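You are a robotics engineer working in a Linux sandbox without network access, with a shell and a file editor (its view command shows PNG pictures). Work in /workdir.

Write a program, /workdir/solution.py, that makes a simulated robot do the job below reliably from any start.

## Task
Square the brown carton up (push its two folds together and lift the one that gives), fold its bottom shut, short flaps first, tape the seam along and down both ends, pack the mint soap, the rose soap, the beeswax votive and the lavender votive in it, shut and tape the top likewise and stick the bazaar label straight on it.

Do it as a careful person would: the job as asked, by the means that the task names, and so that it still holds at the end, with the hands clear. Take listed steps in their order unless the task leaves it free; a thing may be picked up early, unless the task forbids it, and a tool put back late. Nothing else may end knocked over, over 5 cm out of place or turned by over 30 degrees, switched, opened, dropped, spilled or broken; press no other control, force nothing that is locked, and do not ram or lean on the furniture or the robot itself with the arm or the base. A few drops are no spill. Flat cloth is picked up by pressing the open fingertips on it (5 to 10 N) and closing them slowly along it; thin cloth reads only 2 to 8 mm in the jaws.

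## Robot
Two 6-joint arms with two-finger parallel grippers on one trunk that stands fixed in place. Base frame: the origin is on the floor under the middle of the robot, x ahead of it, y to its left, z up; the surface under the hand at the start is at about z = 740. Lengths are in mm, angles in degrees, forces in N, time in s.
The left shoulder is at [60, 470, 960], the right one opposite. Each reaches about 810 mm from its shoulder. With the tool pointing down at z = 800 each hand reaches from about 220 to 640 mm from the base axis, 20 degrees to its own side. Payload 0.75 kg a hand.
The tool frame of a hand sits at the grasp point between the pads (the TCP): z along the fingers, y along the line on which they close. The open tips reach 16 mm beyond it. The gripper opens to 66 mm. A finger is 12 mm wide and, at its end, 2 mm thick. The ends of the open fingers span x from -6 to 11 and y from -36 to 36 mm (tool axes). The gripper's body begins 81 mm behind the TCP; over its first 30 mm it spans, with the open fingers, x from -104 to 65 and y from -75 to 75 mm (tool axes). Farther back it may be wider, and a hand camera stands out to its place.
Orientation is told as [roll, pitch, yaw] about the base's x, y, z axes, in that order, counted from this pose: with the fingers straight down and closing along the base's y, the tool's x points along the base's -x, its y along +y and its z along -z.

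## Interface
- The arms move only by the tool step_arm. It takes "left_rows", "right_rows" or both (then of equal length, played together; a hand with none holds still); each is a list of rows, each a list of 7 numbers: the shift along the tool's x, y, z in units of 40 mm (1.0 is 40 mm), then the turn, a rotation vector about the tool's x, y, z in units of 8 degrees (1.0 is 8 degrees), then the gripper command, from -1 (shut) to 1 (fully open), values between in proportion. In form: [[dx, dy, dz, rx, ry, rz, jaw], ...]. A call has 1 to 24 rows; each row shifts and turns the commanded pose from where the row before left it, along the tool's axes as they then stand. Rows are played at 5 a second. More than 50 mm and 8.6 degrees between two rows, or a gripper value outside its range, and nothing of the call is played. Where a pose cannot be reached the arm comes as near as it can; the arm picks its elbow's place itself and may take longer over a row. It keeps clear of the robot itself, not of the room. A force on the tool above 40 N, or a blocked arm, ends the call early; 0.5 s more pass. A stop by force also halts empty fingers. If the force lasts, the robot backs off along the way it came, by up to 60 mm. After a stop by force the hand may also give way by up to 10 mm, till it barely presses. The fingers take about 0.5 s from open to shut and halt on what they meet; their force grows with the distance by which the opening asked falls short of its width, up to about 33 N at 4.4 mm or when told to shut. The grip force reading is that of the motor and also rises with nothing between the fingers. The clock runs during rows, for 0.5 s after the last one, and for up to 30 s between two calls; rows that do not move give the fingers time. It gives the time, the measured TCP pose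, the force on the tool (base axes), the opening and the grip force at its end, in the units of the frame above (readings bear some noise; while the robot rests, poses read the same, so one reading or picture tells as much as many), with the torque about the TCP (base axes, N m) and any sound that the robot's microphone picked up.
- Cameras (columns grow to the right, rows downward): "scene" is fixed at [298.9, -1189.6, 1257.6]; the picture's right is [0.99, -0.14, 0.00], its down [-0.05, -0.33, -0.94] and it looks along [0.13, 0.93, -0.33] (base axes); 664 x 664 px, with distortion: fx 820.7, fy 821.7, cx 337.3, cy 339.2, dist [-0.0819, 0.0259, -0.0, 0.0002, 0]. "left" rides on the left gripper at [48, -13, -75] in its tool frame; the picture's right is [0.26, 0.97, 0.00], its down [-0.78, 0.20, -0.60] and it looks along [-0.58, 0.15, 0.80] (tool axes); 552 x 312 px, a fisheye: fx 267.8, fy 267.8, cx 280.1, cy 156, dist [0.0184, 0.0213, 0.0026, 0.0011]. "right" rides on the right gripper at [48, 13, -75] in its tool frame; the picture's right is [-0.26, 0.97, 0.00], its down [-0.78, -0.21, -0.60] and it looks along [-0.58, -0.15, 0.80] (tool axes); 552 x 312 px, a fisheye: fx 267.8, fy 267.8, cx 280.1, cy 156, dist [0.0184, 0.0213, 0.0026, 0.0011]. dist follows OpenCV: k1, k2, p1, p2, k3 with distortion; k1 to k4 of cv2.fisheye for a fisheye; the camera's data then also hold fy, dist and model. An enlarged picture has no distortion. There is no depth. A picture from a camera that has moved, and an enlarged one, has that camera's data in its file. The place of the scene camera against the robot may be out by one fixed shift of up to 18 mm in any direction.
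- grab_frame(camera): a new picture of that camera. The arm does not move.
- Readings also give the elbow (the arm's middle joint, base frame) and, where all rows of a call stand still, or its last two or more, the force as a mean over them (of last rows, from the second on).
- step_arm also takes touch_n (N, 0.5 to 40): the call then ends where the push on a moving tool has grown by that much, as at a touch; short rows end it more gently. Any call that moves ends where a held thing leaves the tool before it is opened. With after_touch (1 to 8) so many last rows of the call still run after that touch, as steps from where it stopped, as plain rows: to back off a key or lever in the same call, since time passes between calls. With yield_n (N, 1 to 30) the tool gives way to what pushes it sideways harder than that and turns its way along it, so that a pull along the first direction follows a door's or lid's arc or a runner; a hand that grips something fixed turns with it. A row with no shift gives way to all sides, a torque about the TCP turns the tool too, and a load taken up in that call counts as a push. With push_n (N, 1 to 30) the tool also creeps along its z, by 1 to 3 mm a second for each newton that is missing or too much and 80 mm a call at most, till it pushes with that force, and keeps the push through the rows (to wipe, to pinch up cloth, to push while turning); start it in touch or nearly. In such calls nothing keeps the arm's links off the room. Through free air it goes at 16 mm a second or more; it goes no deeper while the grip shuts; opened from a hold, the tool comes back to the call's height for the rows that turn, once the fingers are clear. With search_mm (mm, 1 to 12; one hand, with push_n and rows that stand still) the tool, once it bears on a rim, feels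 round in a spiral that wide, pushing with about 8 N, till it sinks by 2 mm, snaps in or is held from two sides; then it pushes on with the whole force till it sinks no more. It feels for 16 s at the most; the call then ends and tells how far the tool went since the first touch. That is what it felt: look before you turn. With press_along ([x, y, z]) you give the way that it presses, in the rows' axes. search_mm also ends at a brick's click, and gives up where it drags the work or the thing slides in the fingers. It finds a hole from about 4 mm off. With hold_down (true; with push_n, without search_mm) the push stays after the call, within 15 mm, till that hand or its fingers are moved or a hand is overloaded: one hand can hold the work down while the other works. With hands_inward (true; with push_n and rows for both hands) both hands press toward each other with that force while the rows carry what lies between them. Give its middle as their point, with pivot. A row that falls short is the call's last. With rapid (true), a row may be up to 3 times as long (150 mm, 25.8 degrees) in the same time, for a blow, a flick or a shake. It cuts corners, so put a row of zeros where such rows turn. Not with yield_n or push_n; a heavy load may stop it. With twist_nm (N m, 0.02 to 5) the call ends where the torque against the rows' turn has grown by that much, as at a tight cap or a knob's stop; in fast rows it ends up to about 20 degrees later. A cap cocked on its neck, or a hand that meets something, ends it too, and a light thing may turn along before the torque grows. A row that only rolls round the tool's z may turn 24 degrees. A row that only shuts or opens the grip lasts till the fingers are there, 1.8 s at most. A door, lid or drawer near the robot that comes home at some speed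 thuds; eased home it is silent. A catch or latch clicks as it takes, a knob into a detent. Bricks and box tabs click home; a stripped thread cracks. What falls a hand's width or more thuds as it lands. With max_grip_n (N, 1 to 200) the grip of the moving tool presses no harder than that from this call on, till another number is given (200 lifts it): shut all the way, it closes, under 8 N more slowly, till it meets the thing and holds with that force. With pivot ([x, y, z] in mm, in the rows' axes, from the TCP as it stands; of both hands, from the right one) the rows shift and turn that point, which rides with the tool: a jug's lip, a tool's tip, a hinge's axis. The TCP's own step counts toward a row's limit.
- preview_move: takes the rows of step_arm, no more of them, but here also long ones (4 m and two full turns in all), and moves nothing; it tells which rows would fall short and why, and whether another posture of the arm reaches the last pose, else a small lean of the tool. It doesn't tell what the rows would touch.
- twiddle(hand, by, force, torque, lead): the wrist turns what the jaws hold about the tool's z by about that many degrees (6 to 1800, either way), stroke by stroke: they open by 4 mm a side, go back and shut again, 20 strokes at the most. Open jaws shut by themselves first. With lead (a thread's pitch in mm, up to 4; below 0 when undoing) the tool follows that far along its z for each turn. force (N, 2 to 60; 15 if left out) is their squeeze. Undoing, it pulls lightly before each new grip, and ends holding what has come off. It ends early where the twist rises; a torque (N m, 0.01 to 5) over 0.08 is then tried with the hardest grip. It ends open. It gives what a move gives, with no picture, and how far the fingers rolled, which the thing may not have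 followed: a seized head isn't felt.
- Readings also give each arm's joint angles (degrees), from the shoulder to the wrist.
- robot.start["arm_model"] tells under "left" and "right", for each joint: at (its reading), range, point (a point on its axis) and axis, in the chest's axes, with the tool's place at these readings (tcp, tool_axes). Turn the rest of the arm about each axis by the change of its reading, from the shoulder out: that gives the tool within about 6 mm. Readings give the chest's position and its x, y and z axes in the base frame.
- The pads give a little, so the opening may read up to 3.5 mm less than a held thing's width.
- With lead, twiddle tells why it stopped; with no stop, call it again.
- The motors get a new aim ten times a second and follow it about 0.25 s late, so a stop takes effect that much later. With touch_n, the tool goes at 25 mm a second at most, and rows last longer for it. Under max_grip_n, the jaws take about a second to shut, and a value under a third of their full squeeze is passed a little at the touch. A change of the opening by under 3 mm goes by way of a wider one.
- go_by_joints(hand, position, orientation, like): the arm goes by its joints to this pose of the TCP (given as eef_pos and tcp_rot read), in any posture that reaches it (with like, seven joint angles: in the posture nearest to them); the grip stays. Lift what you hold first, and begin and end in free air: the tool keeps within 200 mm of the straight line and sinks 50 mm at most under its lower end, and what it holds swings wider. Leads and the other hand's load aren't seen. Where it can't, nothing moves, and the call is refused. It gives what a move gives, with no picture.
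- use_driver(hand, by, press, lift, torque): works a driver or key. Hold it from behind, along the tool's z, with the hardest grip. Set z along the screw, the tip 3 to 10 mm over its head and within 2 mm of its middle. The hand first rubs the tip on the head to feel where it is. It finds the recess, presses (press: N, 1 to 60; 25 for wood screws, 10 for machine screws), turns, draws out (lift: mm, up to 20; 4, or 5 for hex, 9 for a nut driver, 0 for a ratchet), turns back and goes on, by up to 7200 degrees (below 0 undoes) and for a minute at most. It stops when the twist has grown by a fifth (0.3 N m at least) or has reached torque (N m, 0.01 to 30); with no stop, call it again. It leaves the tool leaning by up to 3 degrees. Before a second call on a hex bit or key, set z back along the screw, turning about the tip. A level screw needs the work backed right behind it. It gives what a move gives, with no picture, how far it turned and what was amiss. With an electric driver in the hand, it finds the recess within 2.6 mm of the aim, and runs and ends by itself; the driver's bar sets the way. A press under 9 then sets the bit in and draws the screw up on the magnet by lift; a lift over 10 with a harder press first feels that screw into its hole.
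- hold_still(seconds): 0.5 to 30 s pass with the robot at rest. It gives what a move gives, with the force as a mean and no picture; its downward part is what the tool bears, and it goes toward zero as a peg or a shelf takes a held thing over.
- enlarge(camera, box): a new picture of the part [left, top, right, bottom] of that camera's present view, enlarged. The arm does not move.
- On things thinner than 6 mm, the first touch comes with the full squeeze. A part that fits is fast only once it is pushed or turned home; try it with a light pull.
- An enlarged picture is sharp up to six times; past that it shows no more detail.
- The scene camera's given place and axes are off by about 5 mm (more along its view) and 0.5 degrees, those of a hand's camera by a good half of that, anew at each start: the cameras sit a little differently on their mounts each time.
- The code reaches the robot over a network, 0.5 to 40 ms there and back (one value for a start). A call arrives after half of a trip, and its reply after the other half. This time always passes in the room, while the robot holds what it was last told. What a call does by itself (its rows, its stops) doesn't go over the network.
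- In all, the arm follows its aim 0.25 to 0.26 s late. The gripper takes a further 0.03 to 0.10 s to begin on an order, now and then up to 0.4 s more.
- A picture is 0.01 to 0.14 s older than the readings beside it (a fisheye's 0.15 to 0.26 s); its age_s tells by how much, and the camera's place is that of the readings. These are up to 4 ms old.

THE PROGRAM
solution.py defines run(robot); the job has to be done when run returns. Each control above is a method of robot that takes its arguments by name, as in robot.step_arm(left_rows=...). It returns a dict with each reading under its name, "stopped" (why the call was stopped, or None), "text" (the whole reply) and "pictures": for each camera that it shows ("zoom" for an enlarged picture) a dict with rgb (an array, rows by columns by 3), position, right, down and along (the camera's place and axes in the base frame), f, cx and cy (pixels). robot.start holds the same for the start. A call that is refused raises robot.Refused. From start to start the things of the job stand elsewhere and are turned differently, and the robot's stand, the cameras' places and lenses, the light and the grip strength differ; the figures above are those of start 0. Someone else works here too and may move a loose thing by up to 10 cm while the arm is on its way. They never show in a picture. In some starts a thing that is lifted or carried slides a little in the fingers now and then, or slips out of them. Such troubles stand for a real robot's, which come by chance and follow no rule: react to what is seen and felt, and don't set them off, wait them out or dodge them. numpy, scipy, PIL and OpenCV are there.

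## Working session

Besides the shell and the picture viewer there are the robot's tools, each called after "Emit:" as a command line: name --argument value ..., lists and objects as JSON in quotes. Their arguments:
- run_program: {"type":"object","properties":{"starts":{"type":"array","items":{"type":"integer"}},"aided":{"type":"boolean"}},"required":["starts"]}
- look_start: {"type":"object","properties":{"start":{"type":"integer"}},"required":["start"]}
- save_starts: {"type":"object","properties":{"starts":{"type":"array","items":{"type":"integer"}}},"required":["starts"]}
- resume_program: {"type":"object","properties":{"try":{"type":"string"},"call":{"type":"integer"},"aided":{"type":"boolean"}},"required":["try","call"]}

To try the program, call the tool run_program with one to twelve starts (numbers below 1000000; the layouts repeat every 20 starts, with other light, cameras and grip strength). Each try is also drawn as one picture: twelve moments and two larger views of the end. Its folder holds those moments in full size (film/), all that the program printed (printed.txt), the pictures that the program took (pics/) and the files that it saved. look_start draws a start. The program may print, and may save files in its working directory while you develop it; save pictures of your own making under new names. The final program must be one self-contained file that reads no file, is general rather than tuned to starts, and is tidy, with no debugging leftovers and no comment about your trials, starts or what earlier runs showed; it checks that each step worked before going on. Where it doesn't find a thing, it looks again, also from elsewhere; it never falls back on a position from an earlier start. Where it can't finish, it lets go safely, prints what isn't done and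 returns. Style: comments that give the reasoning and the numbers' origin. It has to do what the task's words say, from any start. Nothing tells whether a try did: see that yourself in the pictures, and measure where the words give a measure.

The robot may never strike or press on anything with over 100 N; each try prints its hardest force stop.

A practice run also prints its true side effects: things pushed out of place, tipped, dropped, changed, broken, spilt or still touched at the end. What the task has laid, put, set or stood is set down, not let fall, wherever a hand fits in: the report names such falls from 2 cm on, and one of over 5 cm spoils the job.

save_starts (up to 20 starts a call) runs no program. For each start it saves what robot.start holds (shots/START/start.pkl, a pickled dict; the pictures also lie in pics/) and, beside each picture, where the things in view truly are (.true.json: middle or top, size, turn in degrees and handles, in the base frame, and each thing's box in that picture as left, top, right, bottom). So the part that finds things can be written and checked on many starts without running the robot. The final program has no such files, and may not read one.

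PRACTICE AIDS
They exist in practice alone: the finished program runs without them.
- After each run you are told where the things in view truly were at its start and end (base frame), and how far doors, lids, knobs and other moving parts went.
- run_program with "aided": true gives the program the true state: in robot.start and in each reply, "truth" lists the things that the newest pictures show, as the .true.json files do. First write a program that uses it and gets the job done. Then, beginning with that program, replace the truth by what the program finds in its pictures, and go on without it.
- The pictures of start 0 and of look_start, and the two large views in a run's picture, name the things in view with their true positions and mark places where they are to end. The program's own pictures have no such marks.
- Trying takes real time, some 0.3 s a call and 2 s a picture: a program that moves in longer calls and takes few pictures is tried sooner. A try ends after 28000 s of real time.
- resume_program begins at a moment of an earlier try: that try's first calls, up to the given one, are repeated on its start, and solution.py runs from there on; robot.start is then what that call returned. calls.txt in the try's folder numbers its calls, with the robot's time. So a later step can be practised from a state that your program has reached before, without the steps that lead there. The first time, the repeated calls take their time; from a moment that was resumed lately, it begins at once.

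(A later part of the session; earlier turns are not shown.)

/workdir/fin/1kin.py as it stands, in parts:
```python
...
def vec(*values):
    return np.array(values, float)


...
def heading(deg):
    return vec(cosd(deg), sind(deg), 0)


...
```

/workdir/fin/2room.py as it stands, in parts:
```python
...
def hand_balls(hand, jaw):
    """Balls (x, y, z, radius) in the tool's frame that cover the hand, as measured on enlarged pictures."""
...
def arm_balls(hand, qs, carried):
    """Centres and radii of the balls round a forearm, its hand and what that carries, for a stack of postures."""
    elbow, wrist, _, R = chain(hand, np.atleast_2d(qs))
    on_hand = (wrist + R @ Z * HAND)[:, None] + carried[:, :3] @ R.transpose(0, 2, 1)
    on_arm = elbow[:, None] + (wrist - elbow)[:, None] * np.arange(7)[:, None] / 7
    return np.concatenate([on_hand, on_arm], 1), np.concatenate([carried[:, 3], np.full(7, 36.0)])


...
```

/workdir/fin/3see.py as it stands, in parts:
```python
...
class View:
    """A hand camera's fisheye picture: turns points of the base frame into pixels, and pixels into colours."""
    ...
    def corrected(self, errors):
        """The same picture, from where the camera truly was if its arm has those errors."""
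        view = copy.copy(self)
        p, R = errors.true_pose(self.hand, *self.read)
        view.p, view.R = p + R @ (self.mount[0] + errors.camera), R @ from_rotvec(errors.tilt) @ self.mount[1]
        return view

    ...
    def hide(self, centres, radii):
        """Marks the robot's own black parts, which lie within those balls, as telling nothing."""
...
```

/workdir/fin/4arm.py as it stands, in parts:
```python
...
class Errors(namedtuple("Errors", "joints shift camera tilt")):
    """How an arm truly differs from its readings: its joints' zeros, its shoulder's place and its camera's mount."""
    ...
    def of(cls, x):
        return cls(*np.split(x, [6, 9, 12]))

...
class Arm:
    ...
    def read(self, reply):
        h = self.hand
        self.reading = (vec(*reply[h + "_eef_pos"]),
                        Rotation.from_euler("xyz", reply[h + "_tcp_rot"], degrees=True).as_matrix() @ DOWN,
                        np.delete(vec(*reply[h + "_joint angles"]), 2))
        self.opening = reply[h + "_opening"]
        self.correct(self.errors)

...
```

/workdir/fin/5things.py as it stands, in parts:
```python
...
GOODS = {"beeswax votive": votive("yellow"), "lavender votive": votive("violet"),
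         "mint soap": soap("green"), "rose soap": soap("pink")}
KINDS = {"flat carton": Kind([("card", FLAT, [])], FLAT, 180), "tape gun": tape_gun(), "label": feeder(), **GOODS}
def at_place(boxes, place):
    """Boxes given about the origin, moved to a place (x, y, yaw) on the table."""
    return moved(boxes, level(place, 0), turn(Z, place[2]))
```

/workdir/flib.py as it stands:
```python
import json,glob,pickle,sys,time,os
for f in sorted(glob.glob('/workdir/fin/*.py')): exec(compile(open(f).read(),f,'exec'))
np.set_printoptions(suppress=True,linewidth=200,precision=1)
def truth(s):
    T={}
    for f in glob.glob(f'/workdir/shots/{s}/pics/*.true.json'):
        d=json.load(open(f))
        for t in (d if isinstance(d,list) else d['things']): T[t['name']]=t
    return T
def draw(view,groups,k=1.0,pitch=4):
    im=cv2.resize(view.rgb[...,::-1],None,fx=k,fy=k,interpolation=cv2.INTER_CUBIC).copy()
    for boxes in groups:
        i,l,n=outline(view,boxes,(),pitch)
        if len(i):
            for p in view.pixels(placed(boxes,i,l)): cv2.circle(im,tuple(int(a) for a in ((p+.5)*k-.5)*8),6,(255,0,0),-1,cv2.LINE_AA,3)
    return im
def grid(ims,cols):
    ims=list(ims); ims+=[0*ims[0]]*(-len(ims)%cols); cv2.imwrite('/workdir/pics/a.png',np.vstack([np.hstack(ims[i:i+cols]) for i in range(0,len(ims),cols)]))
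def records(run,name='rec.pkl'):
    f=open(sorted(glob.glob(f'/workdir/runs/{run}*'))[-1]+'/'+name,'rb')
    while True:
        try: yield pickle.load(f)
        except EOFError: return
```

Emit:
run_program --starts '[0,1,2,3,4,5,6,7,8,9]' --aided true

```text
start 0: the program ran to its end; ended at 101 s after 43 calls; force stops 0; side effects: none; picture: runs/066_start0/film.png
truly, at the start (base frame, mm): mint soap middle [352.0, 87.0, 753.0], turned 80.0 degrees; brown carton inside top [429.0, -99.0, 818.0], turned -97.0 degrees; rose soap middle [454.0, 107.0, 753.0], turned 168.0 degrees; beeswax votive middle [385.0, 200.0, 758.0], turned 64.0 degrees; lavender votive middle [567.0, 69.0, 758.0], turned 111.0 degrees; bazaar label middle [561.0, 187.0, 815.0], turned -75.0 degrees; brown carton back bottom flap middle [366.0, -242.0, 751.0], turned to 0.0 degrees (shut 90.0, open 0.0); brown carton front bottom flap middle [385.0, -93.0, 742.0], turned to 0.0 degrees (shut 90.0, open 0.0); brown carton left bottom flap middle [393.0, -59.0, 748.0], turned to 0.0 degrees (shut 90.0, open 0.0); brown carton right bottom flap middle [365.0, -277.0, 744.0], turned to -0.0 degrees (shut 90.0, open 0.0); brown carton back wall middle [454.0, -253.0, 751.0], turned to 178.0 degrees (shut 90.0, open 0.0); brown carton left wall middle [477.0, -70.0, 748.0], turned to 2.0 degrees (shut 90.0, open 0.0); brown carton right wall middle [449.0, -288.0, 744.0], turned to 2.0 degrees (shut 90.0, open 0.0); label feeder middle [586.0, 194.0, 777.0], turned -75.0 degrees; brown carton back top flap middle [542.0, -265.0, 751.0], turned to 0.0 degrees (shut 90.0, open 0.0); brown carton left top flap middle [562.0, -81.0, 748.0], turned to 0.0 degrees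 (shut 90.0, open 0.0)
truly, at the end (base frame, mm): mint soap middle [352.0, 87.0, 753.0], turned 80.0 degrees; brown carton inside top [429.0, -99.0, 818.0], turned -97.0 degrees; rose soap middle [454.0, 107.0, 753.0], turned 168.0 degrees; beeswax votive middle [385.0, 200.0, 758.0], turned 64.0 degrees; lavender votive middle [567.0, 69.0, 758.0], turned 111.0 degrees; bazaar label middle [561.0, 187.0, 815.0], turned -75.0 degrees; brown carton right bottom flap middle [365.0, -277.0, 744.0], turned to -0.0 degrees (shut 90.0, open 0.0); red tape gun middle [516.0, -468.0, 769.0], turned 22.0 degrees; brown carton back bottom flap middle [366.0, -242.0, 751.0], turned to 0.0 degrees (shut 90.0, open 0.0); brown carton right wall middle [449.0, -288.0, 744.0], turned to 2.0 degrees (shut 90.0, open 0.0); brown carton back wall middle [454.0, -253.0, 751.0], turned to 178.0 degrees (shut 90.0, open 0.0); label feeder middle [586.0, 194.0, 777.0], turned -75.0 degrees; brown carton right top flap middle [533.0, -299.0, 744.0], turned to -0.0 degrees (shut 90.0, open 0.0); brown carton back top flap middle [542.0, -265.0, 751.0], turned to 0.0 degrees (shut 90.0, open 0.0)
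truly, parts that move: brown carton back bottom flap turns from 90 (shut) to 0 (open) degrees: 0 at the start, 0 to 0 on the way, 0 at the end; brown carton front bottom flap turns from 90 (shut) to 0 (open) degrees: 0 at the start, 0 to 0 on the way, 0 at the end; brown carton left bottom flap turns from 90 (shut) to 0 (open) degrees: 0 at the start, 0 to 0 on the way, 0 at the end; brown carton right bottom flap turns from 90 (shut) to 0 (open) degrees: -0 at the start, -0 to -0 on the way, -0 at the end; brown carton back wall turns from 90 (shut) to 0 (open) degrees: 178 at the start, 178 to 178 on the way, 178 at the end; brown carton left wall turns from 90 (shut) to 0 (open) degrees: 2 at the start, 2 to 2 on the way, 2 at the end; brown carton right wall turns from 90 (shut) to 0 (open) degrees: 2 at the start, 2 to 2 on the way, 2 at the end; brown carton back top flap turns from 90 (shut) to 0 (open) degrees: 0 at the start, 0 to 0 on the way, 0 at the end

start 1: the program ran to its end; ended at 99 s after 43 calls; force stops 0; side effects: none; picture: runs/066_start1/film.png
truly, at the start (base frame, mm): brown carton middle [381.0, -147.0, 742.0], turned -97.0 degrees; mint soap middle [339.0, 46.0, 753.0], turned 58.0 degrees; brown carton inside top [337.0, -141.0, 818.0], turned -97.0 degrees; rose soap middle [600.0, -125.0, 753.0], turned 38.0 degrees; beeswax votive middle [461.0, 15.0, 758.0], turned 168.0 degrees; lavender votive middle [427.0, 91.0, 758.0], turned 20.0 degrees; bazaar label middle [571.0, 117.0, 815.0], turned -86.0 degrees; brown carton left wall middle [385.0, -112.0, 748.0], turned to 2.0 degrees (shut 90.0, open 0.0); brown carton back wall middle [363.0, -296.0, 751.0], turned to 178.0 degrees (shut 90.0,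 open 0.0); brown carton front bottom flap middle [293.0, -136.0, 742.0], turned to 0.0 degrees (shut 90.0, open 0.0); brown carton left bottom flap middle [301.0, -102.0, 748.0], turned to 0.0 degrees (shut 90.0, open 0.0); brown carton front top flap middle [469.0, -158.0, 742.0], turned to 0.0 degrees (shut 90.0, open 0.0); brown carton left top flap middle [470.0, -122.0, 748.0], turned to 0.0 degrees (shut 90.0, open 0.0); brown carton back bottom flap middle [274.0, -285.0, 751.0], turned to 0.0 degrees (shut 90.0, open 0.0); brown carton back top flap middle [451.0, -307.0, 751.0], turned to 0.0 degrees (shut 90.0, open 0.0); label feeder middle [597.0, 119.0, 777.0], turned -86.0 degrees
truly, at the end (base frame, mm): brown carton middle [381.0, -147.0, 742.0], turned -97.0 degrees; mint soap middle [339.0, 46.0, 753.0], turned 58.0 degrees; brown carton inside top [337.0, -141.0, 818.0], turned -97.0 degrees; rose soap middle [600.0, -125.0, 753.0], turned 38.0 degrees; beeswax votive middle [461.0, 15.0, 758.0], turned 168.0 degrees; lavender votive middle [427.0, 91.0, 758.0], turned 20.0 degrees; bazaar label middle [571.0, 117.0, 815.0], turned -86.0 degrees; brown carton right wall middle [358.0, -331.0, 744.0], turned to 2.0 degrees (shut 90.0, open 0.0); brown carton right bottom flap middle [274.0, -320.0, 744.0], turned to -0.0 degrees (shut 90.0, open 0.0); red tape gun middle [463.0, -498.0, 769.0], turned 14.0 degrees; brown carton back wall middle [363.0, -296.0, 751.0], turned to 178.0 degrees (shut 90.0, open 0.0); brown carton back bottom flap middle [274.0, -285.0, 751.0], turned to 0.0 degrees (shut 90.0, open 0.0); brown carton back top flap middle [451.0, -307.0, 751.0], turned to 0.0 degrees (shut 90.0, open 0.0); label feeder middle [597.0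, 119.0, 777.0], turned -86.0 degrees; brown carton front bottom flap middle [293.0, -136.0, 742.0], turned to 0.0 degrees (shut 90.0, open 0.0)
truly, parts that move: brown carton left wall turns from 90 (shut) to 0 (open) degrees: 2 at the start, 2 to 2 on the way, 2 at the end; brown carton back wall turns from 90 (shut) to 0 (open) degrees: 178 at the start, 178 to 178 on the way, 178 at the end; brown carton front bottom flap turns from 90 (shut) to 0 (open) degrees: 0 at the start, 0 to 0 on the way, 0 at the end; brown carton left bottom flap turns from 90 (shut) to 0 (open) degrees: 0 at the start, 0 to 0 on the way, 0 at the end; brown carton front top flap turns from 90 (shut) to 0 (open) degrees: 0 at the start, 0 to 0 on the way, 0 at the end; brown carton left top flap turns from 90 (shut) to 0 (open) degrees: 0 at the start, 0 to 0 on the way, 0 at the end; brown carton back bottom flap turns from 90 (shut) to 0 (open) degrees: 0 at the start, 0 to 0 on the way, 0 at the end; brown carton back top flap turns from 90 (shut) to 0 (open) degrees: 0 at the start, 0 to 0 on the way, 0 at the end

start 2: the program ran to its end; ended at 100 s after 43 calls; force stops 0; side effects: none; picture: runs/066_start2/film.png
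truly, at the start (base frame, mm): mint soap middle [350.0, 62.0, 753.0], turned 69.0 degrees; brown carton inside top [445.0, -126.0, 818.0], turned -109.0 degrees; rose soap middle [384.0, 198.0, 753.0], turned 153.0 degrees; beeswax votive middle [492.0, 93.0, 758.0], turned -67.0 degrees; lavender votive middle [605.0, 75.0, 758.0], turned 20.0 degrees; bazaar label middle [592.0, 201.0, 815.0], turned -86.0 degrees; brown carton front bottom flap middle [403.0, -112.0, 742.0], turned to 0.0 degrees (shut 90.0, open 0.0); brown carton left bottom flap middle [418.0, -80.0, 748.0], turned to 0.0 degrees (shut 90.0, open 0.0); brown carton back bottom flap middle [355.0, -254.0, 751.0], turned to 0.0 degrees (shut 90.0, open 0.0); brown carton left wall middle [498.0, -107.0, 748.0], turned to 2.0 degrees (shut 90.0, open 0.0); brown carton right bottom flap middle [347.0, -288.0, 744.0], turned to -0.0 degrees (shut 90.0, open 0.0); brown carton back wall middle [439.0, -282.0, 751.0], turned to 178.0 degrees (shut 90.0, open 0.0); brown carton right wall middle [428.0, -316.0, 744.0], turned to 2.0 degrees (shut 90.0, open 0.0); brown carton left top flap middle [579.0, -134.0, 748.0], turned to 0.0 degrees (shut 90.0, open 0.0); brown carton front top flap middle [571.0, -169.0, 742.0], turned to 0.0 degrees (shut 90.0, open 0.0); brown carton back top flap middle [523.0, -311.0, 751.0], turned to 0.0 degrees (shut 90.0, open 0.0)
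truly, at the end (base frame, mm): mint soap middle [350.0, 62.0, 753.0], turned 69.0 degrees; brown carton inside top [445.0, -126.0, 818.0], turned -109.0 degrees; rose soap middle [384.0, 198.0, 753.0], turned 153.0 degrees; beeswax votive middle [492.0, 93.0, 758.0], turned -67.0 degrees; lavender votive middle [605.0, 75.0, 758.0], turned 20.0 degrees; bazaar label middle [592.0, 201.0, 815.0], turned -86.0 degrees; brown carton right bottom flap middle [347.0, -288.0, 744.0], turned to -0.0 degrees (shut 90.0, open 0.0); brown carton right wall middle [428.0, -316.0, 744.0], turned to 2.0 degrees (shut 90.0, open 0.0); brown carton back bottom flap middle [355.0, -254.0, 751.0], turned to 0.0 degrees (shut 90.0, open 0.0); brown carton back wall middle [439.0, -282.0, 751.0], turned to 178.0 degrees (shut 90.0, open 0.0); brown carton right top flap middle [508.0, -343.0, 744.0], turned to -0.0 degrees (shut 90.0, open 0.0); brown carton back top flap middle [523.0, -311.0, 751.0], turned to 0.0 degrees (shut 90.0, open 0.0); label feeder middle [618.0, 203.0, 777.0], turned -86.0 degrees; red tape gun middle [605.0, -490.0, 769.0], turned 4.0 degrees
truly, parts that move: brown carton front bottom flap turns from 90 (shut) to 0 (open) degrees: 0 at the start, 0 to 0 on the way, 0 at the end; brown carton left bottom flap turns from 90 (shut) to 0 (open) degrees: 0 at the start, 0 to 0 on the way, 0 at the end; brown carton back bottom flap turns from 90 (shut) to 0 (open) degrees: 0 at the start, 0 to 0 on the way, 0 at the end; brown carton left wall turns from 90 (shut) to 0 (open) degrees: 2 at the start, 2 to 2 on the way, 2 at the end; brown carton right bottom flap turns from 90 (shut) to 0 (open) degrees: -0 at the start, -0 to -0 on the way, -0 at the end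; brown carton back wall turns from 90 (shut) to 0 (open) degrees: 178 at the start, 178 to 178 on the way, 178 at the end; brown carton right wall turns from 90 (shut) to 0 (open) degrees: 2 at the start, 2 to 2 on the way, 2 at the end; brown carton left top flap turns from 90 (shut) to 0 (open) degrees: 0 at the start, 0 to 0 on the way, 0 at the end

start 3: the program ran to its end; ended at 100 s after 43 calls; force stops 0; side effects: none; picture: runs/066_start3/film.png
truly, at the start (base frame, mm): brown carton middle [448.0, -230.0, 742.0], turned -56.0 degrees; mint soap middle [624.0, -140.0, 753.0], turned -44.0 degrees; brown carton inside top [411.0, -255.0, 818.0], turned -56.0 degrees; rose soap middle [412.0, 90.0, 753.0], turned 178.0 degrees; beeswax votive middle [340.0, 112.0, 758.0], turned -119.0 degrees; lavender votive middle [480.0, -2.0, 758.0], turned 153.0 degrees; bazaar label middle [629.0, 44.0, 815.0], turned -83.0 degrees; brown carton back bottom flap middle [459.0, -404.0, 751.0], turned to 0.0 degrees (shut 90.0, open 0.0); brown carton back wall middle [532.0, -354.0, 751.0], turned to 178.0 degrees (shut 90.0, open 0.0); brown carton right bottom flap middle [482.0, -431.0, 744.0], turned to -0.0 degrees (shut 90.0, open 0.0); brown carton right wall middle [552.0, -383.0, 744.0], turned to 2.0 degrees (shut 90.0, open 0.0); brown carton front bottom flap middle [374.0, -280.0, 742.0], turned to 0.0 degrees (shut 90.0, open 0.0); brown carton back top flap middle [605.0, -304.0, 751.0], turned to 0.0 degrees (shut 90.0, open 0.0); brown carton left bottom flap middle [358.0, -249.0, 748.0], turned to 0.0 degrees (shut 90.0, open 0.0); brown carton right top flap middle [622.0, -335.0, 744.0], turned to -0.0 degrees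 (shut 90.0, open 0.0); brown carton left wall middle [428.0, -201.0, 748.0], turned to 2.0 degrees (shut 90.0, open 0.0)
truly, at the end (base frame, mm): brown carton middle [448.0, -230.0, 742.0], turned -56.0 degrees; mint soap middle [624.0, -140.0, 753.0], turned -44.0 degrees; brown carton inside top [411.0, -255.0, 818.0], turned -56.0 degrees; rose soap middle [412.0, 90.0, 753.0], turned 178.0 degrees; beeswax votive middle [340.0, 112.0, 758.0], turned -119.0 degrees; lavender votive middle [480.0, -2.0, 758.0], turned 153.0 degrees; bazaar label middle [629.0, 44.0, 815.0], turned -83.0 degrees; brown carton back bottom flap middle [459.0, -404.0, 751.0], turned to 0.0 degrees (shut 90.0, open 0.0); brown carton right bottom flap middle [482.0, -431.0, 744.0], turned to -0.0 degrees (shut 90.0, open 0.0); brown carton front bottom flap middle [374.0, -280.0, 742.0], turned to 0.0 degrees (shut 90.0, open 0.0); brown carton left bottom flap middle [358.0, -249.0, 748.0], turned to 0.0 degrees (shut 90.0, open 0.0); brown carton back wall middle [532.0, -354.0, 751.0], turned to 178.0 degrees (shut 90.0, open 0.0); brown carton right wall middle [552.0, -383.0, 744.0], turned to 2.0 degrees (shut 90.0, open 0.0); brown carton left wall middle [428.0, -201.0, 748.0], turned to 2.0 degrees (shut 90.0, open 0.0); red tape gun middle [589.0, -583.0, 769.0], turned 11.0 degrees; brown carton back top flap middle [605.0, -304.0, 751.0], turned to 0.0 degrees (shut 90.0, open 0.0)
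truly, parts that move: brown carton back bottom flap turns from 90 (shut) to 0 (open) degrees: 0 at the start, 0 to 0 on the way, 0 at the end; brown carton back wall turns from 90 (shut) to 0 (open) degrees: 178 at the start, 178 to 178 on the way, 178 at the end; brown carton right bottom flap turns from 90 (shut) to 0 (open) degrees: -0 at the start, -0 to -0 on the way, -0 at the end; brown carton right wall turns from 90 (shut) to 0 (open) degrees: 2 at the start, 2 to 2 on the way, 2 at the end; brown carton front bottom flap turns from 90 (shut) to 0 (open) degrees: 0 at the start, 0 to 0 on the way, 0 at the end; brown carton back top flap turns from 90 (shut) to 0 (open) degrees: 0 at the start, 0 to 0 on the way, 0 at the end; brown carton left bottom flap turns from 90 (shut) to 0 (open) degrees: 0 at the start, 0 to 0 on the way, 0 at the end; brown carton right top flap turns from 90 (shut) to 0 (open) degrees: -0 at the start, -0 to -0 on the way, -0 at the end

start 4: the program ran to its end; ended at 100 s after 43 calls; force stops 0; side effects: none; picture: runs/066_start4/film.png
truly, at the start (base frame, mm): brown carton middle [424.0, -181.0, 742.0], turned -81.0 degrees; mint soap middle [400.0, 5.0, 753.0], turned -169.0 degrees; brown carton inside top [379.0, -188.0, 818.0], turned -81.0 degrees; rose soap middle [498.0, 144.0, 753.0], turned 17.0 degrees; beeswax votive middle [362.0, 176.0, 758.0], turned 75.0 degrees; lavender votive middle [588.0, -55.0, 758.0], turned 166.0 degrees; bazaar label middle [591.0, 126.0, 815.0], turned -84.0 degrees; brown carton left bottom flap middle [334.0, -159.0, 748.0], turned to 0.0 degrees (shut 90.0, open 0.0); brown carton front bottom flap middle [336.0, -194.0, 742.0], turned to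 0.0 degrees (shut 90.0, open 0.0); brown carton left wall middle [418.0, -146.0, 748.0], turned to 2.0 degrees (shut 90.0, open 0.0); brown carton back bottom flap middle [358.0, -342.0, 751.0], turned to 0.0 degrees (shut 90.0, open 0.0); brown carton back wall middle [446.0, -329.0, 751.0], turned to 178.0 degrees (shut 90.0, open 0.0); brown carton right bottom flap middle [367.0, -377.0, 744.0], turned to -0.0 degrees (shut 90.0, open 0.0); brown carton left top flap middle [502.0, -134.0, 748.0], turned to 0.0 degrees (shut 90.0, open 0.0); brown carton front top flap middle [511.0, -168.0, 742.0], turned to 0.0 degrees (shut 90.0, open 0.0); brown carton back top flap middle [534.0, -316.0, 751.0], turned to 0.0 degrees (shut 90.0, open 0.0)
truly, at the end (base frame, mm): brown carton middle [424.0, -181.0, 742.0], turned -81.0 degrees; mint soap middle [400.0, 5.0, 753.0], turned -169.0 degrees; brown carton inside top [379.0, -188.0, 818.0], turned -81.0 degrees; rose soap middle [498.0, 144.0, 753.0], turned 17.0 degrees; beeswax votive middle [362.0, 176.0, 758.0], turned 75.0 degrees; lavender votive middle [588.0, -55.0, 758.0], turned 166.0 degrees; bazaar label middle [591.0, 126.0, 815.0], turned -84.0 degrees; brown carton right bottom flap middle [367.0, -377.0, 744.0], turned to -0.0 degrees (shut 90.0, open 0.0); brown carton back bottom flap middle [358.0, -342.0, 751.0], turned to 0.0 degrees (shut 90.0, open 0.0); brown carton back wall middle [446.0, -329.0, 751.0], turned to 178.0 degrees (shut 90.0, open 0.0); red tape gun middle [557.0, -495.0, 769.0], turned 11.0 degrees; brown carton back top flap middle [534.0, -316.0, 751.0], turned to 0.0 degrees (shut 90.0, open 0.0); brown carton front bottom flap middle [336.0, -194.0, 742.0], turned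 to 0.0 degrees (shut 90.0, open 0.0); brown carton left bottom flap middle [334.0, -159.0, 748.0], turned to 0.0 degrees (shut 90.0, open 0.0); label feeder middle [616.0, 129.0, 777.0], turned -84.0 degrees; brown carton left wall middle [418.0, -146.0, 748.0], turned to 2.0 degrees (shut 90.0, open 0.0)
truly, parts that move: brown carton left bottom flap turns from 90 (shut) to 0 (open) degrees: 0 at the start, 0 to 0 on the way, 0 at the end; brown carton front bottom flap turns from 90 (shut) to 0 (open) degrees: 0 at the start, 0 to 0 on the way, 0 at the end; brown carton left wall turns from 90 (shut) to 0 (open) degrees: 2 at the start, 2 to 2 on the way, 2 at the end; brown carton back bottom flap turns from 90 (shut) to 0 (open) degrees: 0 at the start, 0 to 0 on the way, 0 at the end; brown carton back wall turns from 90 (shut) to 0 (open) degrees: 178 at the start, 178 to 178 on the way, 178 at the end; brown carton right bottom flap turns from 90 (shut) to 0 (open) degrees: -0 at the start, -0 to -0 on the way, -0 at the end; brown carton left top flap turns from 90 (shut) to 0 (open) degrees: 0 at the start, 0 to 0 on the way, 0 at the end; brown carton front top flap turns from 90 (shut) to 0 (open) degrees: 0 at the start, 0 to 0 on the way, 0 at the end

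start 5: the program ran to its end; ended at 101 s after 43 calls; force stops 0; side effects: none; picture: runs/066_start5/film.png
truly, at the start (base frame, mm): brown carton middle [430.0, -169.0, 742.0], turned -91.0 degrees; mint soap middle [305.0, 54.0, 753.0], turned 81.0 degrees; brown carton inside top [386.0, -168.0, 818.0], turned -91.0 degrees; rose soap middle [446.0, 185.0, 753.0], turned 91.0 degrees; beeswax votive middle [422.0, 37.0, 758.0], turned -78.0 degrees; lavender votive middle [557.0, -18.0, 758.0], turned 31.0 degrees; bazaar label middle [574.0, 112.0, 815.0], turned -99.0 degrees; brown carton left bottom flap middle [346.0, -132.0, 748.0], turned to 0.0 degrees (shut 90.0, open 0.0); brown carton front bottom flap middle [341.0, -167.0, 742.0], turned to 0.0 degrees (shut 90.0, open 0.0); brown carton left wall middle [431.0, -134.0, 748.0], turned to 2.0 degrees (shut 90.0, open 0.0); brown carton back bottom flap middle [338.0, -317.0, 751.0], turned to 0.0 degrees (shut 90.0, open 0.0); brown carton left top flap middle [516.0, -136.0, 748.0], turned to 0.0 degrees (shut 90.0, open 0.0); brown carton back wall middle [426.0, -319.0, 751.0], turned to 178.0 degrees (shut 90.0, open 0.0); brown carton front top flap middle [519.0, -172.0, 742.0], turned to 0.0 degrees (shut 90.0, open 0.0); label feeder middle [599.0, 108.0, 777.0], turned -99.0 degrees; brown carton right bottom flap middle [341.0, -352.0, 744.0], turned to -0.0 degrees (shut 90.0, open 0.0)
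truly, at the end (base frame, mm): brown carton middle [430.0, -169.0, 742.0], turned -91.0 degrees; mint soap middle [305.0, 54.0, 753.0], turned 81.0 degrees; brown carton inside top [386.0, -168.0, 818.0], turned -91.0 degrees; rose soap middle [446.0, 185.0, 753.0], turned 91.0 degrees; beeswax votive middle [422.0, 37.0, 758.0], turned -78.0 degrees; lavender votive middle [557.0, -18.0, 758.0], turned 31.0 degrees; bazaar label middle [574.0, 112.0, 815.0], turned -99.0 degrees; brown carton right bottom flap middle [341.0, -352.0, 744.0], turned to -0.0 degrees (shut 90.0, open 0.0); brown carton back bottom flap middle [338.0, -317.0, 751.0], turned to 0.0 degrees (shut 90.0, open 0.0); brown carton right wall middle [426.0, -354.0, 744.0], turned to 2.0 degrees (shut 90.0, open 0.0); brown carton back wall middle [426.0, -319.0, 751.0], turned to 178.0 degrees (shut 90.0, open 0.0); brown carton right top flap middle [510.0, -356.0, 744.0], turned to -0.0 degrees (shut 90.0, open 0.0); red tape gun middle [540.0, -500.0, 769.0], turned 11.0 degrees; brown carton back top flap middle [515.0, -321.0, 751.0], turned to 0.0 degrees (shut 90.0, open 0.0); brown carton front bottom flap middle [341.0, -167.0, 742.0], turned to 0.0 degrees (shut 90.0, open 0.0); brown carton left bottom flap middle [346.0, -132.0, 748.0], turned to 0.0 degrees (shut 90.0, open 0.0)
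truly, parts that move: brown carton left bottom flap turns from 90 (shut) to 0 (open) degrees: 0 at the start, 0 to 0 on the way, 0 at the end; brown carton front bottom flap turns from 90 (shut) to 0 (open) degrees: 0 at the start, 0 to 0 on the way, 0 at the end; brown carton left wall turns from 90 (shut) to 0 (open) degrees: 2 at the start, 2 to 2 on the way, 2 at the end; brown carton back bottom flap turns from 90 (shut) to 0 (open) degrees: 0 at the start, 0 to 0 on the way, 0 at the end; brown carton left top flap turns from 90 (shut) to 0 (open) degrees: 0 at the start, 0 to 0 on the way, 0 at the end; brown carton back wall turns from 90 (shut) to 0 (open) degrees: 178 at the start, 178 to 178 on the way, 178 at the end; brown carton front top flap turns from 90 (shut) to 0 (open) degrees: 0 at the start, 0 to 0 on the way, 0 at the end; brown carton right bottom flap turns from 90 (shut) to 0 (open) degrees: -0 at the start, -0 to -0 on the way, -0 at the end

start 6: the program ran to its end; ended at 102 s after 43 calls; force stops 0; side effects: none; picture: runs/066_start6/film.png
truly, at the start (base frame, mm): brown carton middle [460.0, -200.0, 742.0], turned -90.0 degrees; mint soap middle [486.0, -53.0, 753.0], turned -88.0 degrees; brown carton inside top [415.0, -200.0, 818.0], turned -90.0 degrees; rose soap middle [516.0, 127.0, 753.0], turned 97.0 degrees; beeswax votive middle [319.0, 124.0, 758.0], turned -165.0 degrees; lavender votive middle [343.0, -8.0, 758.0], turned 25.0 degrees; bazaar label middle [625.0, 70.0, 815.0], turned -90.0 degrees; brown carton left bottom flap middle [375.0, -165.0, 748.0], turned to 0.0 degrees (shut 90.0, open 0.0); brown carton left wall middle [460.0, -165.0, 748.0], turned to 2.0 degrees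 (shut 90.0, open 0.0); brown carton front bottom flap middle [371.0, -200.0, 742.0], turned to 0.0 degrees (shut 90.0, open 0.0); brown carton left top flap middle [545.0, -165.0, 748.0], turned to 0.0 degrees (shut 90.0, open 0.0); brown carton front top flap middle [549.0, -200.0, 742.0], turned to 0.0 degrees (shut 90.0, open 0.0); brown carton back wall middle [460.0, -350.0, 751.0], turned to 178.0 degrees (shut 90.0, open 0.0); brown carton back bottom flap middle [371.0, -350.0, 751.0], turned to 0.0 degrees (shut 90.0, open 0.0); brown carton back top flap middle [549.0, -350.0, 751.0], turned to 0.0 degrees (shut 90.0, open 0.0); label feeder middle [651.0, 70.0, 777.0], turned -90.0 degrees
truly, at the end (base frame, mm): brown carton middle [460.0, -200.0, 742.0], turned -90.0 degrees; mint soap middle [486.0, -53.0, 753.0], turned -88.0 degrees; brown carton inside top [415.0, -200.0, 818.0], turned -90.0 degrees; rose soap middle [516.0, 127.0, 753.0], turned 97.0 degrees; beeswax votive middle [319.0, 124.0, 758.0], turned -165.0 degrees; lavender votive middle [343.0, -8.0, 758.0], turned 25.0 degrees; bazaar label middle [625.0, 70.0, 815.0], turned -90.0 degrees; brown carton back bottom flap middle [371.0, -350.0, 751.0], turned to 0.0 degrees (shut 90.0, open 0.0); brown carton back wall middle [460.0, -350.0, 751.0], turned to 178.0 degrees (shut 90.0, open 0.0); red tape gun middle [504.0, -601.0, 769.0], turned 10.0 degrees; brown carton back top flap middle [549.0, -350.0, 751.0], turned to 0.0 degrees (shut 90.0, open 0.0); brown carton front bottom flap middle [371.0, -200.0, 742.0], turned to 0.0 degrees (shut 90.0, open 0.0); brown carton left bottom flap middle [375.0, -165.0, 748.0], turned to 0.0 degrees (shut 90.0, open 0.0); brown carton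 left wall middle [460.0, -165.0, 748.0], turned to 2.0 degrees (shut 90.0, open 0.0)
truly, parts that move: brown carton left bottom flap turns from 90 (shut) to 0 (open) degrees: 0 at the start, 0 to 0 on the way, 0 at the end; brown carton left wall turns from 90 (shut) to 0 (open) degrees: 2 at the start, 2 to 2 on the way, 2 at the end; brown carton front bottom flap turns from 90 (shut) to 0 (open) degrees: 0 at the start, 0 to 0 on the way, 0 at the end; brown carton left top flap turns from 90 (shut) to 0 (open) degrees: 0 at the start, 0 to 0 on the way, 0 at the end; brown carton front top flap turns from 90 (shut) to 0 (open) degrees: 0 at the start, 0 to 0 on the way, 0 at the end; brown carton back wall turns from 90 (shut) to 0 (open) degrees: 178 at the start, 178 to 178 on the way, 178 at the end; brown carton back bottom flap turns from 90 (shut) to 0 (open) degrees: 0 at the start, 0 to 0 on the way, 0 at the end; brown carton back top flap turns from 90 (shut) to 0 (open) degrees: 0 at the start, 0 to 0 on the way, 0 at the end

start 7: the program ran to its end; ended at 100 s after 43 calls; force stops 0; side effects: none; picture: runs/066_start7/film.png
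truly, at the start (base frame, mm): brown carton middle [423.0, -139.0, 742.0], turned -78.0 degrees; mint soap middle [397.0, 140.0, 753.0], turned -68.0 degrees; brown carton inside top [379.0, -148.0, 818.0], turned -78.0 degrees; rose soap middle [605.0, 219.0, 753.0], turned 108.0 degrees; beeswax votive middle [394.0, 236.0, 758.0], turned -138.0 degrees; lavender votive middle [431.0, 33.0, 758.0], turned -157.0 degrees; bazaar label middle [535.0, 99.0, 815.0], turned -101.0 degrees; brown carton left bottom flap middle [333.0, -122.0, 748.0], turned to 0.0 degrees (shut 90.0, open 0.0); brown carton front bottom flap middle [336.0, -157.0, 742.0], turned to 0.0 degrees (shut 90.0, open 0.0); brown carton left wall middle [416.0, -105.0, 748.0], turned to 2.0 degrees (shut 90.0, open 0.0); brown carton back bottom flap middle [367.0, -304.0, 751.0], turned to 0.0 degrees (shut 90.0, open 0.0); brown carton back wall middle [454.0, -286.0, 751.0], turned to 178.0 degrees (shut 90.0, open 0.0); brown carton left top flap middle [499.0, -87.0, 748.0], turned to 0.0 degrees (shut 90.0, open 0.0); brown carton front top flap middle [510.0, -121.0, 742.0], turned to 0.0 degrees (shut 90.0, open 0.0); brown carton back top flap middle [541.0, -267.0, 751.0], turned to 0.0 degrees (shut 90.0, open 0.0); label feeder middle [560.0, 94.0, 777.0], turned -101.0 degrees
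truly, at the end (base frame, mm): brown carton middle [423.0, -139.0, 742.0], turned -78.0 degrees; mint soap middle [397.0, 140.0, 753.0], turned -68.0 degrees; brown carton inside top [379.0, -148.0, 818.0], turned -78.0 degrees; rose soap middle [605.0, 219.0, 753.0], turned 108.0 degrees; beeswax votive middle [394.0, 236.0, 758.0], turned -138.0 degrees; lavender votive middle [431.0, 33.0, 758.0], turned -157.0 degrees; bazaar label middle [535.0, 99.0, 815.0], turned -101.0 degrees; brown carton back bottom flap middle [367.0, -304.0, 751.0], turned to 0.0 degrees (shut 90.0, open 0.0); brown carton back wall middle [454.0, -286.0, 751.0], turned to 178.0 degrees (shut 90.0, open 0.0); red tape gun middle [526.0, -479.0, 769.0], turned 2.0 degrees; brown carton back top flap middle [541.0, -267.0, 751.0], turned to 0.0 degrees (shut 90.0, open 0.0); brown carton front bottom flap middle [336.0, -157.0, 742.0], turned to 0.0 degrees (shut 90.0, open 0.0); label feeder middle [560.0, 94.0, 777.0], turned -101.0 degrees; brown carton left bottom flap middle [333.0, -122.0, 748.0], turned to 0.0 degrees (shut 90.0, open 0.0)
truly, parts that move: brown carton left bottom flap turns from 90 (shut) to 0 (open) degrees: 0 at the start, 0 to 0 on the way, 0 at the end; brown carton front bottom flap turns from 90 (shut) to 0 (open) degrees: 0 at the start, 0 to 0 on the way, 0 at the end; brown carton left wall turns from 90 (shut) to 0 (open) degrees: 2 at the start, 2 to 2 on the way, 2 at the end; brown carton back bottom flap turns from 90 (shut) to 0 (open) degrees: 0 at the start, 0 to 0 on the way, 0 at the end; brown carton back wall turns from 90 (shut) to 0 (open) degrees: 178 at the start, 178 to 178 on the way, 178 at the end; brown carton left top flap turns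 from 90 (shut) to 0 (open) degrees: 0 at the start, 0 to 0 on the way, 0 at the end; brown carton front top flap turns from 90 (shut) to 0 (open) degrees: 0 at the start, 0 to 0 on the way, 0 at the end; brown carton back top flap turns from 90 (shut) to 0 (open) degrees: 0 at the start, 0 to 0 on the way, 0 at the end

start 8: the program ran to its end; ended at 101 s after 43 calls; force stops 0; side effects: none; picture: runs/066_start8/film.png
truly, at the start (base frame, mm): brown carton middle [454.0, -125.0, 742.0], turned -65.0 degrees; mint soap middle [392.0, 204.0, 753.0], turned 61.0 degrees; brown carton inside top [413.0, -144.0, 818.0], turned -65.0 degrees; rose soap middle [517.0, 201.0, 753.0], turned -69.0 degrees; beeswax votive middle [393.0, 113.0, 758.0], turned -170.0 degrees; lavender votive middle [483.0, 77.0, 758.0], turned 166.0 degrees; bazaar label middle [644.0, 117.0, 815.0], turned -76.0 degrees; brown carton left bottom flap middle [362.0, -130.0, 748.0], turned to 0.0 degrees (shut 90.0, open 0.0); brown carton front bottom flap middle [374.0, -163.0, 742.0], turned to 0.0 degrees (shut 90.0, open 0.0); brown carton left wall middle [439.0, -94.0, 748.0], turned to 2.0 degrees (shut 90.0, open 0.0); brown carton back bottom flap middle [438.0, -299.0, 751.0], turned to 0.0 degrees (shut 90.0, open 0.0); brown carton back wall middle [518.0, -261.0, 751.0], turned to 178.0 degrees (shut 90.0, open 0.0); brown carton left top flap middle [516.0, -57.0, 748.0], turned to 0.0 degrees (shut 90.0, open 0.0); brown carton right bottom flap middle [456.0, -329.0, 744.0], turned to -0.0 degrees (shut 90.0, open 0.0); brown carton front top flap middle [534.0, -87.0, 742.0], turned to 0.0 degrees (shut 90.0, open 0.0); brown carton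 right wall middle [533.0, -293.0, 744.0], turned to 2.0 degrees (shut 90.0, open 0.0)
truly, at the end (base frame, mm): brown carton middle [454.0, -125.0, 742.0], turned -65.0 degrees; mint soap middle [392.0, 204.0, 753.0], turned 61.0 degrees; brown carton inside top [413.0, -144.0, 818.0], turned -65.0 degrees; rose soap middle [517.0, 201.0, 753.0], turned -69.0 degrees; beeswax votive middle [393.0, 113.0, 758.0], turned -170.0 degrees; lavender votive middle [483.0, 77.0, 758.0], turned 166.0 degrees; bazaar label middle [644.0, 117.0, 815.0], turned -76.0 degrees; brown carton back bottom flap middle [438.0, -299.0, 751.0], turned to 0.0 degrees (shut 90.0, open 0.0); brown carton right bottom flap middle [456.0, -329.0, 744.0], turned to -0.0 degrees (shut 90.0, open 0.0); brown carton right wall middle [533.0, -293.0, 744.0], turned to 2.0 degrees (shut 90.0, open 0.0); brown carton back wall middle [518.0, -261.0, 751.0], turned to 178.0 degrees (shut 90.0, open 0.0); brown carton front bottom flap middle [374.0, -163.0, 742.0], turned to 0.0 degrees (shut 90.0, open 0.0); red tape gun middle [623.0, -424.0, 769.0], turned 14.0 degrees; brown carton left bottom flap middle [362.0, -130.0, 748.0], turned to 0.0 degrees (shut 90.0, open 0.0)
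truly, parts that move: brown carton left bottom flap turns from 90 (shut) to 0 (open) degrees: 0 at the start, 0 to 0 on the way, 0 at the end; brown carton front bottom flap turns from 90 (shut) to 0 (open) degrees: 0 at the start, 0 to 0 on the way, 0 at the end; brown carton left wall turns from 90 (shut) to 0 (open) degrees: 2 at the start, 2 to 2 on the way, 2 at the end; brown carton back bottom flap turns from 90 (shut) to 0 (open) degrees: 0 at the start, 0 to 0 on the way, 0 at the end; brown carton back wall turns from 90 (shut) to 0 (open) degrees: 178 at the start, 178 to 178 on the way, 178 at the end; brown carton left top flap turns from 90 (shut) to 0 (open) degrees: 0 at the start, 0 to 0 on the way, 0 at the end; brown carton right bottom flap turns from 90 (shut) to 0 (open) degrees: -0 at the start, -0 to -0 on the way, -0 at the end; brown carton front top flap turns from 90 (shut) to 0 (open) degrees: 0 at the start, 0 to 0 on the way, 0 at the end

start 9: the program ran to its end; ended at 100 s after 43 calls; force stops 0; side effects: none; picture: runs/066_start9/film.png
truly, at the start (base frame, mm): brown carton middle [346.0, -242.0, 742.0], turned -87.0 degrees; mint soap middle [367.0, 30.0, 753.0], turned -105.0 degrees; brown carton inside top [302.0, -244.0, 818.0], turned -87.0 degrees; rose soap middle [467.0, 64.0, 753.0], turned 93.0 degrees; beeswax votive middle [345.0, 120.0, 758.0], turned -22.0 degrees; lavender votive middle [355.0, -53.0, 758.0], turned 12.0 degrees; bazaar label middle [586.0, -47.0, 815.0], turned -85.0 degrees; brown carton left wall middle [345.0, -207.0, 748.0], turned to 2.0 degrees (shut 90.0, open 0.0); brown carton left bottom flap middle [260.0, -211.0, 748.0], turned to 0.0 degrees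 (shut 90.0, open 0.0); brown carton left top flap middle [430.0, -203.0, 748.0], turned to 0.0 degrees (shut 90.0, open 0.0); brown carton front bottom flap middle [258.0, -246.0, 742.0], turned to 0.0 degrees (shut 90.0, open 0.0); brown carton front top flap middle [435.0, -238.0, 742.0], turned to 0.0 degrees (shut 90.0, open 0.0); brown carton back wall middle [353.0, -392.0, 751.0], turned to 178.0 degrees (shut 90.0, open 0.0); brown carton back bottom flap middle [264.0, -396.0, 751.0], turned to 0.0 degrees (shut 90.0, open 0.0); brown carton back top flap middle [442.0, -388.0, 751.0], turned to 0.0 degrees (shut 90.0, open 0.0); label feeder middle [612.0, -44.0, 777.0], turned -85.0 degrees
truly, at the end (base frame, mm): brown carton middle [346.0, -242.0, 742.0], turned -87.0 degrees; mint soap middle [367.0, 30.0, 753.0], turned -105.0 degrees; brown carton inside top [302.0, -244.0, 818.0], turned -87.0 degrees; rose soap middle [467.0, 64.0, 753.0], turned 93.0 degrees; beeswax votive middle [345.0, 120.0, 758.0], turned -22.0 degrees; lavender votive middle [355.0, -53.0, 758.0], turned 12.0 degrees; bazaar label middle [586.0, -47.0, 815.0], turned -85.0 degrees; brown carton back bottom flap middle [264.0, -396.0, 751.0], turned to 0.0 degrees (shut 90.0, open 0.0); brown carton back wall middle [353.0, -392.0, 751.0], turned to 178.0 degrees (shut 90.0, open 0.0); brown carton back top flap middle [442.0, -388.0, 751.0], turned to 0.0 degrees (shut 90.0, open 0.0); red tape gun middle [447.0, -605.0, 769.0], turned 25.0 degrees; brown carton front bottom flap middle [258.0, -246.0, 742.0], turned to 0.0 degrees (shut 90.0, open 0.0); brown carton left bottom flap middle [260.0, -211.0, 748.0], turned to 0.0 degrees (shut 90.0, open 0.0); brown carton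 left wall middle [345.0, -207.0, 748.0], turned to 2.0 degrees (shut 90.0, open 0.0); brown carton front top flap middle [435.0, -238.0, 742.0], turned to 0.0 degrees (shut 90.0, open 0.0); brown carton left top flap middle [430.0, -203.0, 748.0], turned to 0.0 degrees (shut 90.0, open 0.0)
truly, parts that move: brown carton left wall turns from 90 (shut) to 0 (open) degrees: 2 at the start, 2 to 2 on the way, 2 at the end; brown carton left bottom flap turns from 90 (shut) to 0 (open) degrees: 0 at the start, 0 to 0 on the way, 0 at the end; brown carton left top flap turns from 90 (shut) to 0 (open) degrees: 0 at the start, 0 to 0 on the way, 0 at the end; brown carton front bottom flap turns from 90 (shut) to 0 (open) degrees: 0 at the start, 0 to 0 on the way, 0 at the end; brown carton front top flap turns from 90 (shut) to 0 (open) degrees: 0 at the start, 0 to 0 on the way, 0 at the end; brown carton back wall turns from 90 (shut) to 0 (open) degrees: 178 at the start, 178 to 178 on the way, 178 at the end; brown carton back bottom flap turns from 90 (shut) to 0 (open) degrees: 0 at the start, 0 to 0 on the way, 0 at the end; brown carton back top flap turns from 90 (shut) to 0 (open) degrees: 0 at the start, 0 to 0 on the way, 0 at the end
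```

```bash
cd /workdir; cat >> flib.py <<'E'
def load_views(run,errors=None):
    out=[]
    for d in records(run,'views.pkl'):
        h=d['hand']; rd,op,er=d['arms'][h]
        E={k:Errors.of(a[2]) if errors is None else errors[k] for k,a in d['arms'].items()}
        v=View(d['pic'],h,*rd).corrected(E[h])
        for k,(r,o,_) in d['arms'].items():
            pts,rad=arm_balls(k,r[2]+E[k].joints,hand_balls(k,o)); v.hide(pts[0],rad)
        v.info=d; out.append(v)
    return out
def true_places(T):
    P={}
    if 'brown carton back wall' in T:
        az=T['brown carton inside']['yaw']; P['flat carton']=vec(*(np.array(T['brown carton back wall']['centre'])-heading(az)*75)[:2],az)
    for n,m,d in [(g,g,0) for g in GOODS]+[('tape gun','red tape gun',0),('label','bazaar label',90)]:
        if m in T: P[n]=vec(*T[m]['centre'][:2],T[m]['yaw']+d)
    return P
E
python3 - <<'E'
exec(open('flib.py').read())
V=load_views('066_start3'); P=true_places(V[-1].info['truth'])
grid([draw(v,[at_place(b,P[n]) for n in P for c,b,s in KINDS[n].parts],.85,8) for v in V],4)
E
```

```text
(no output)
```

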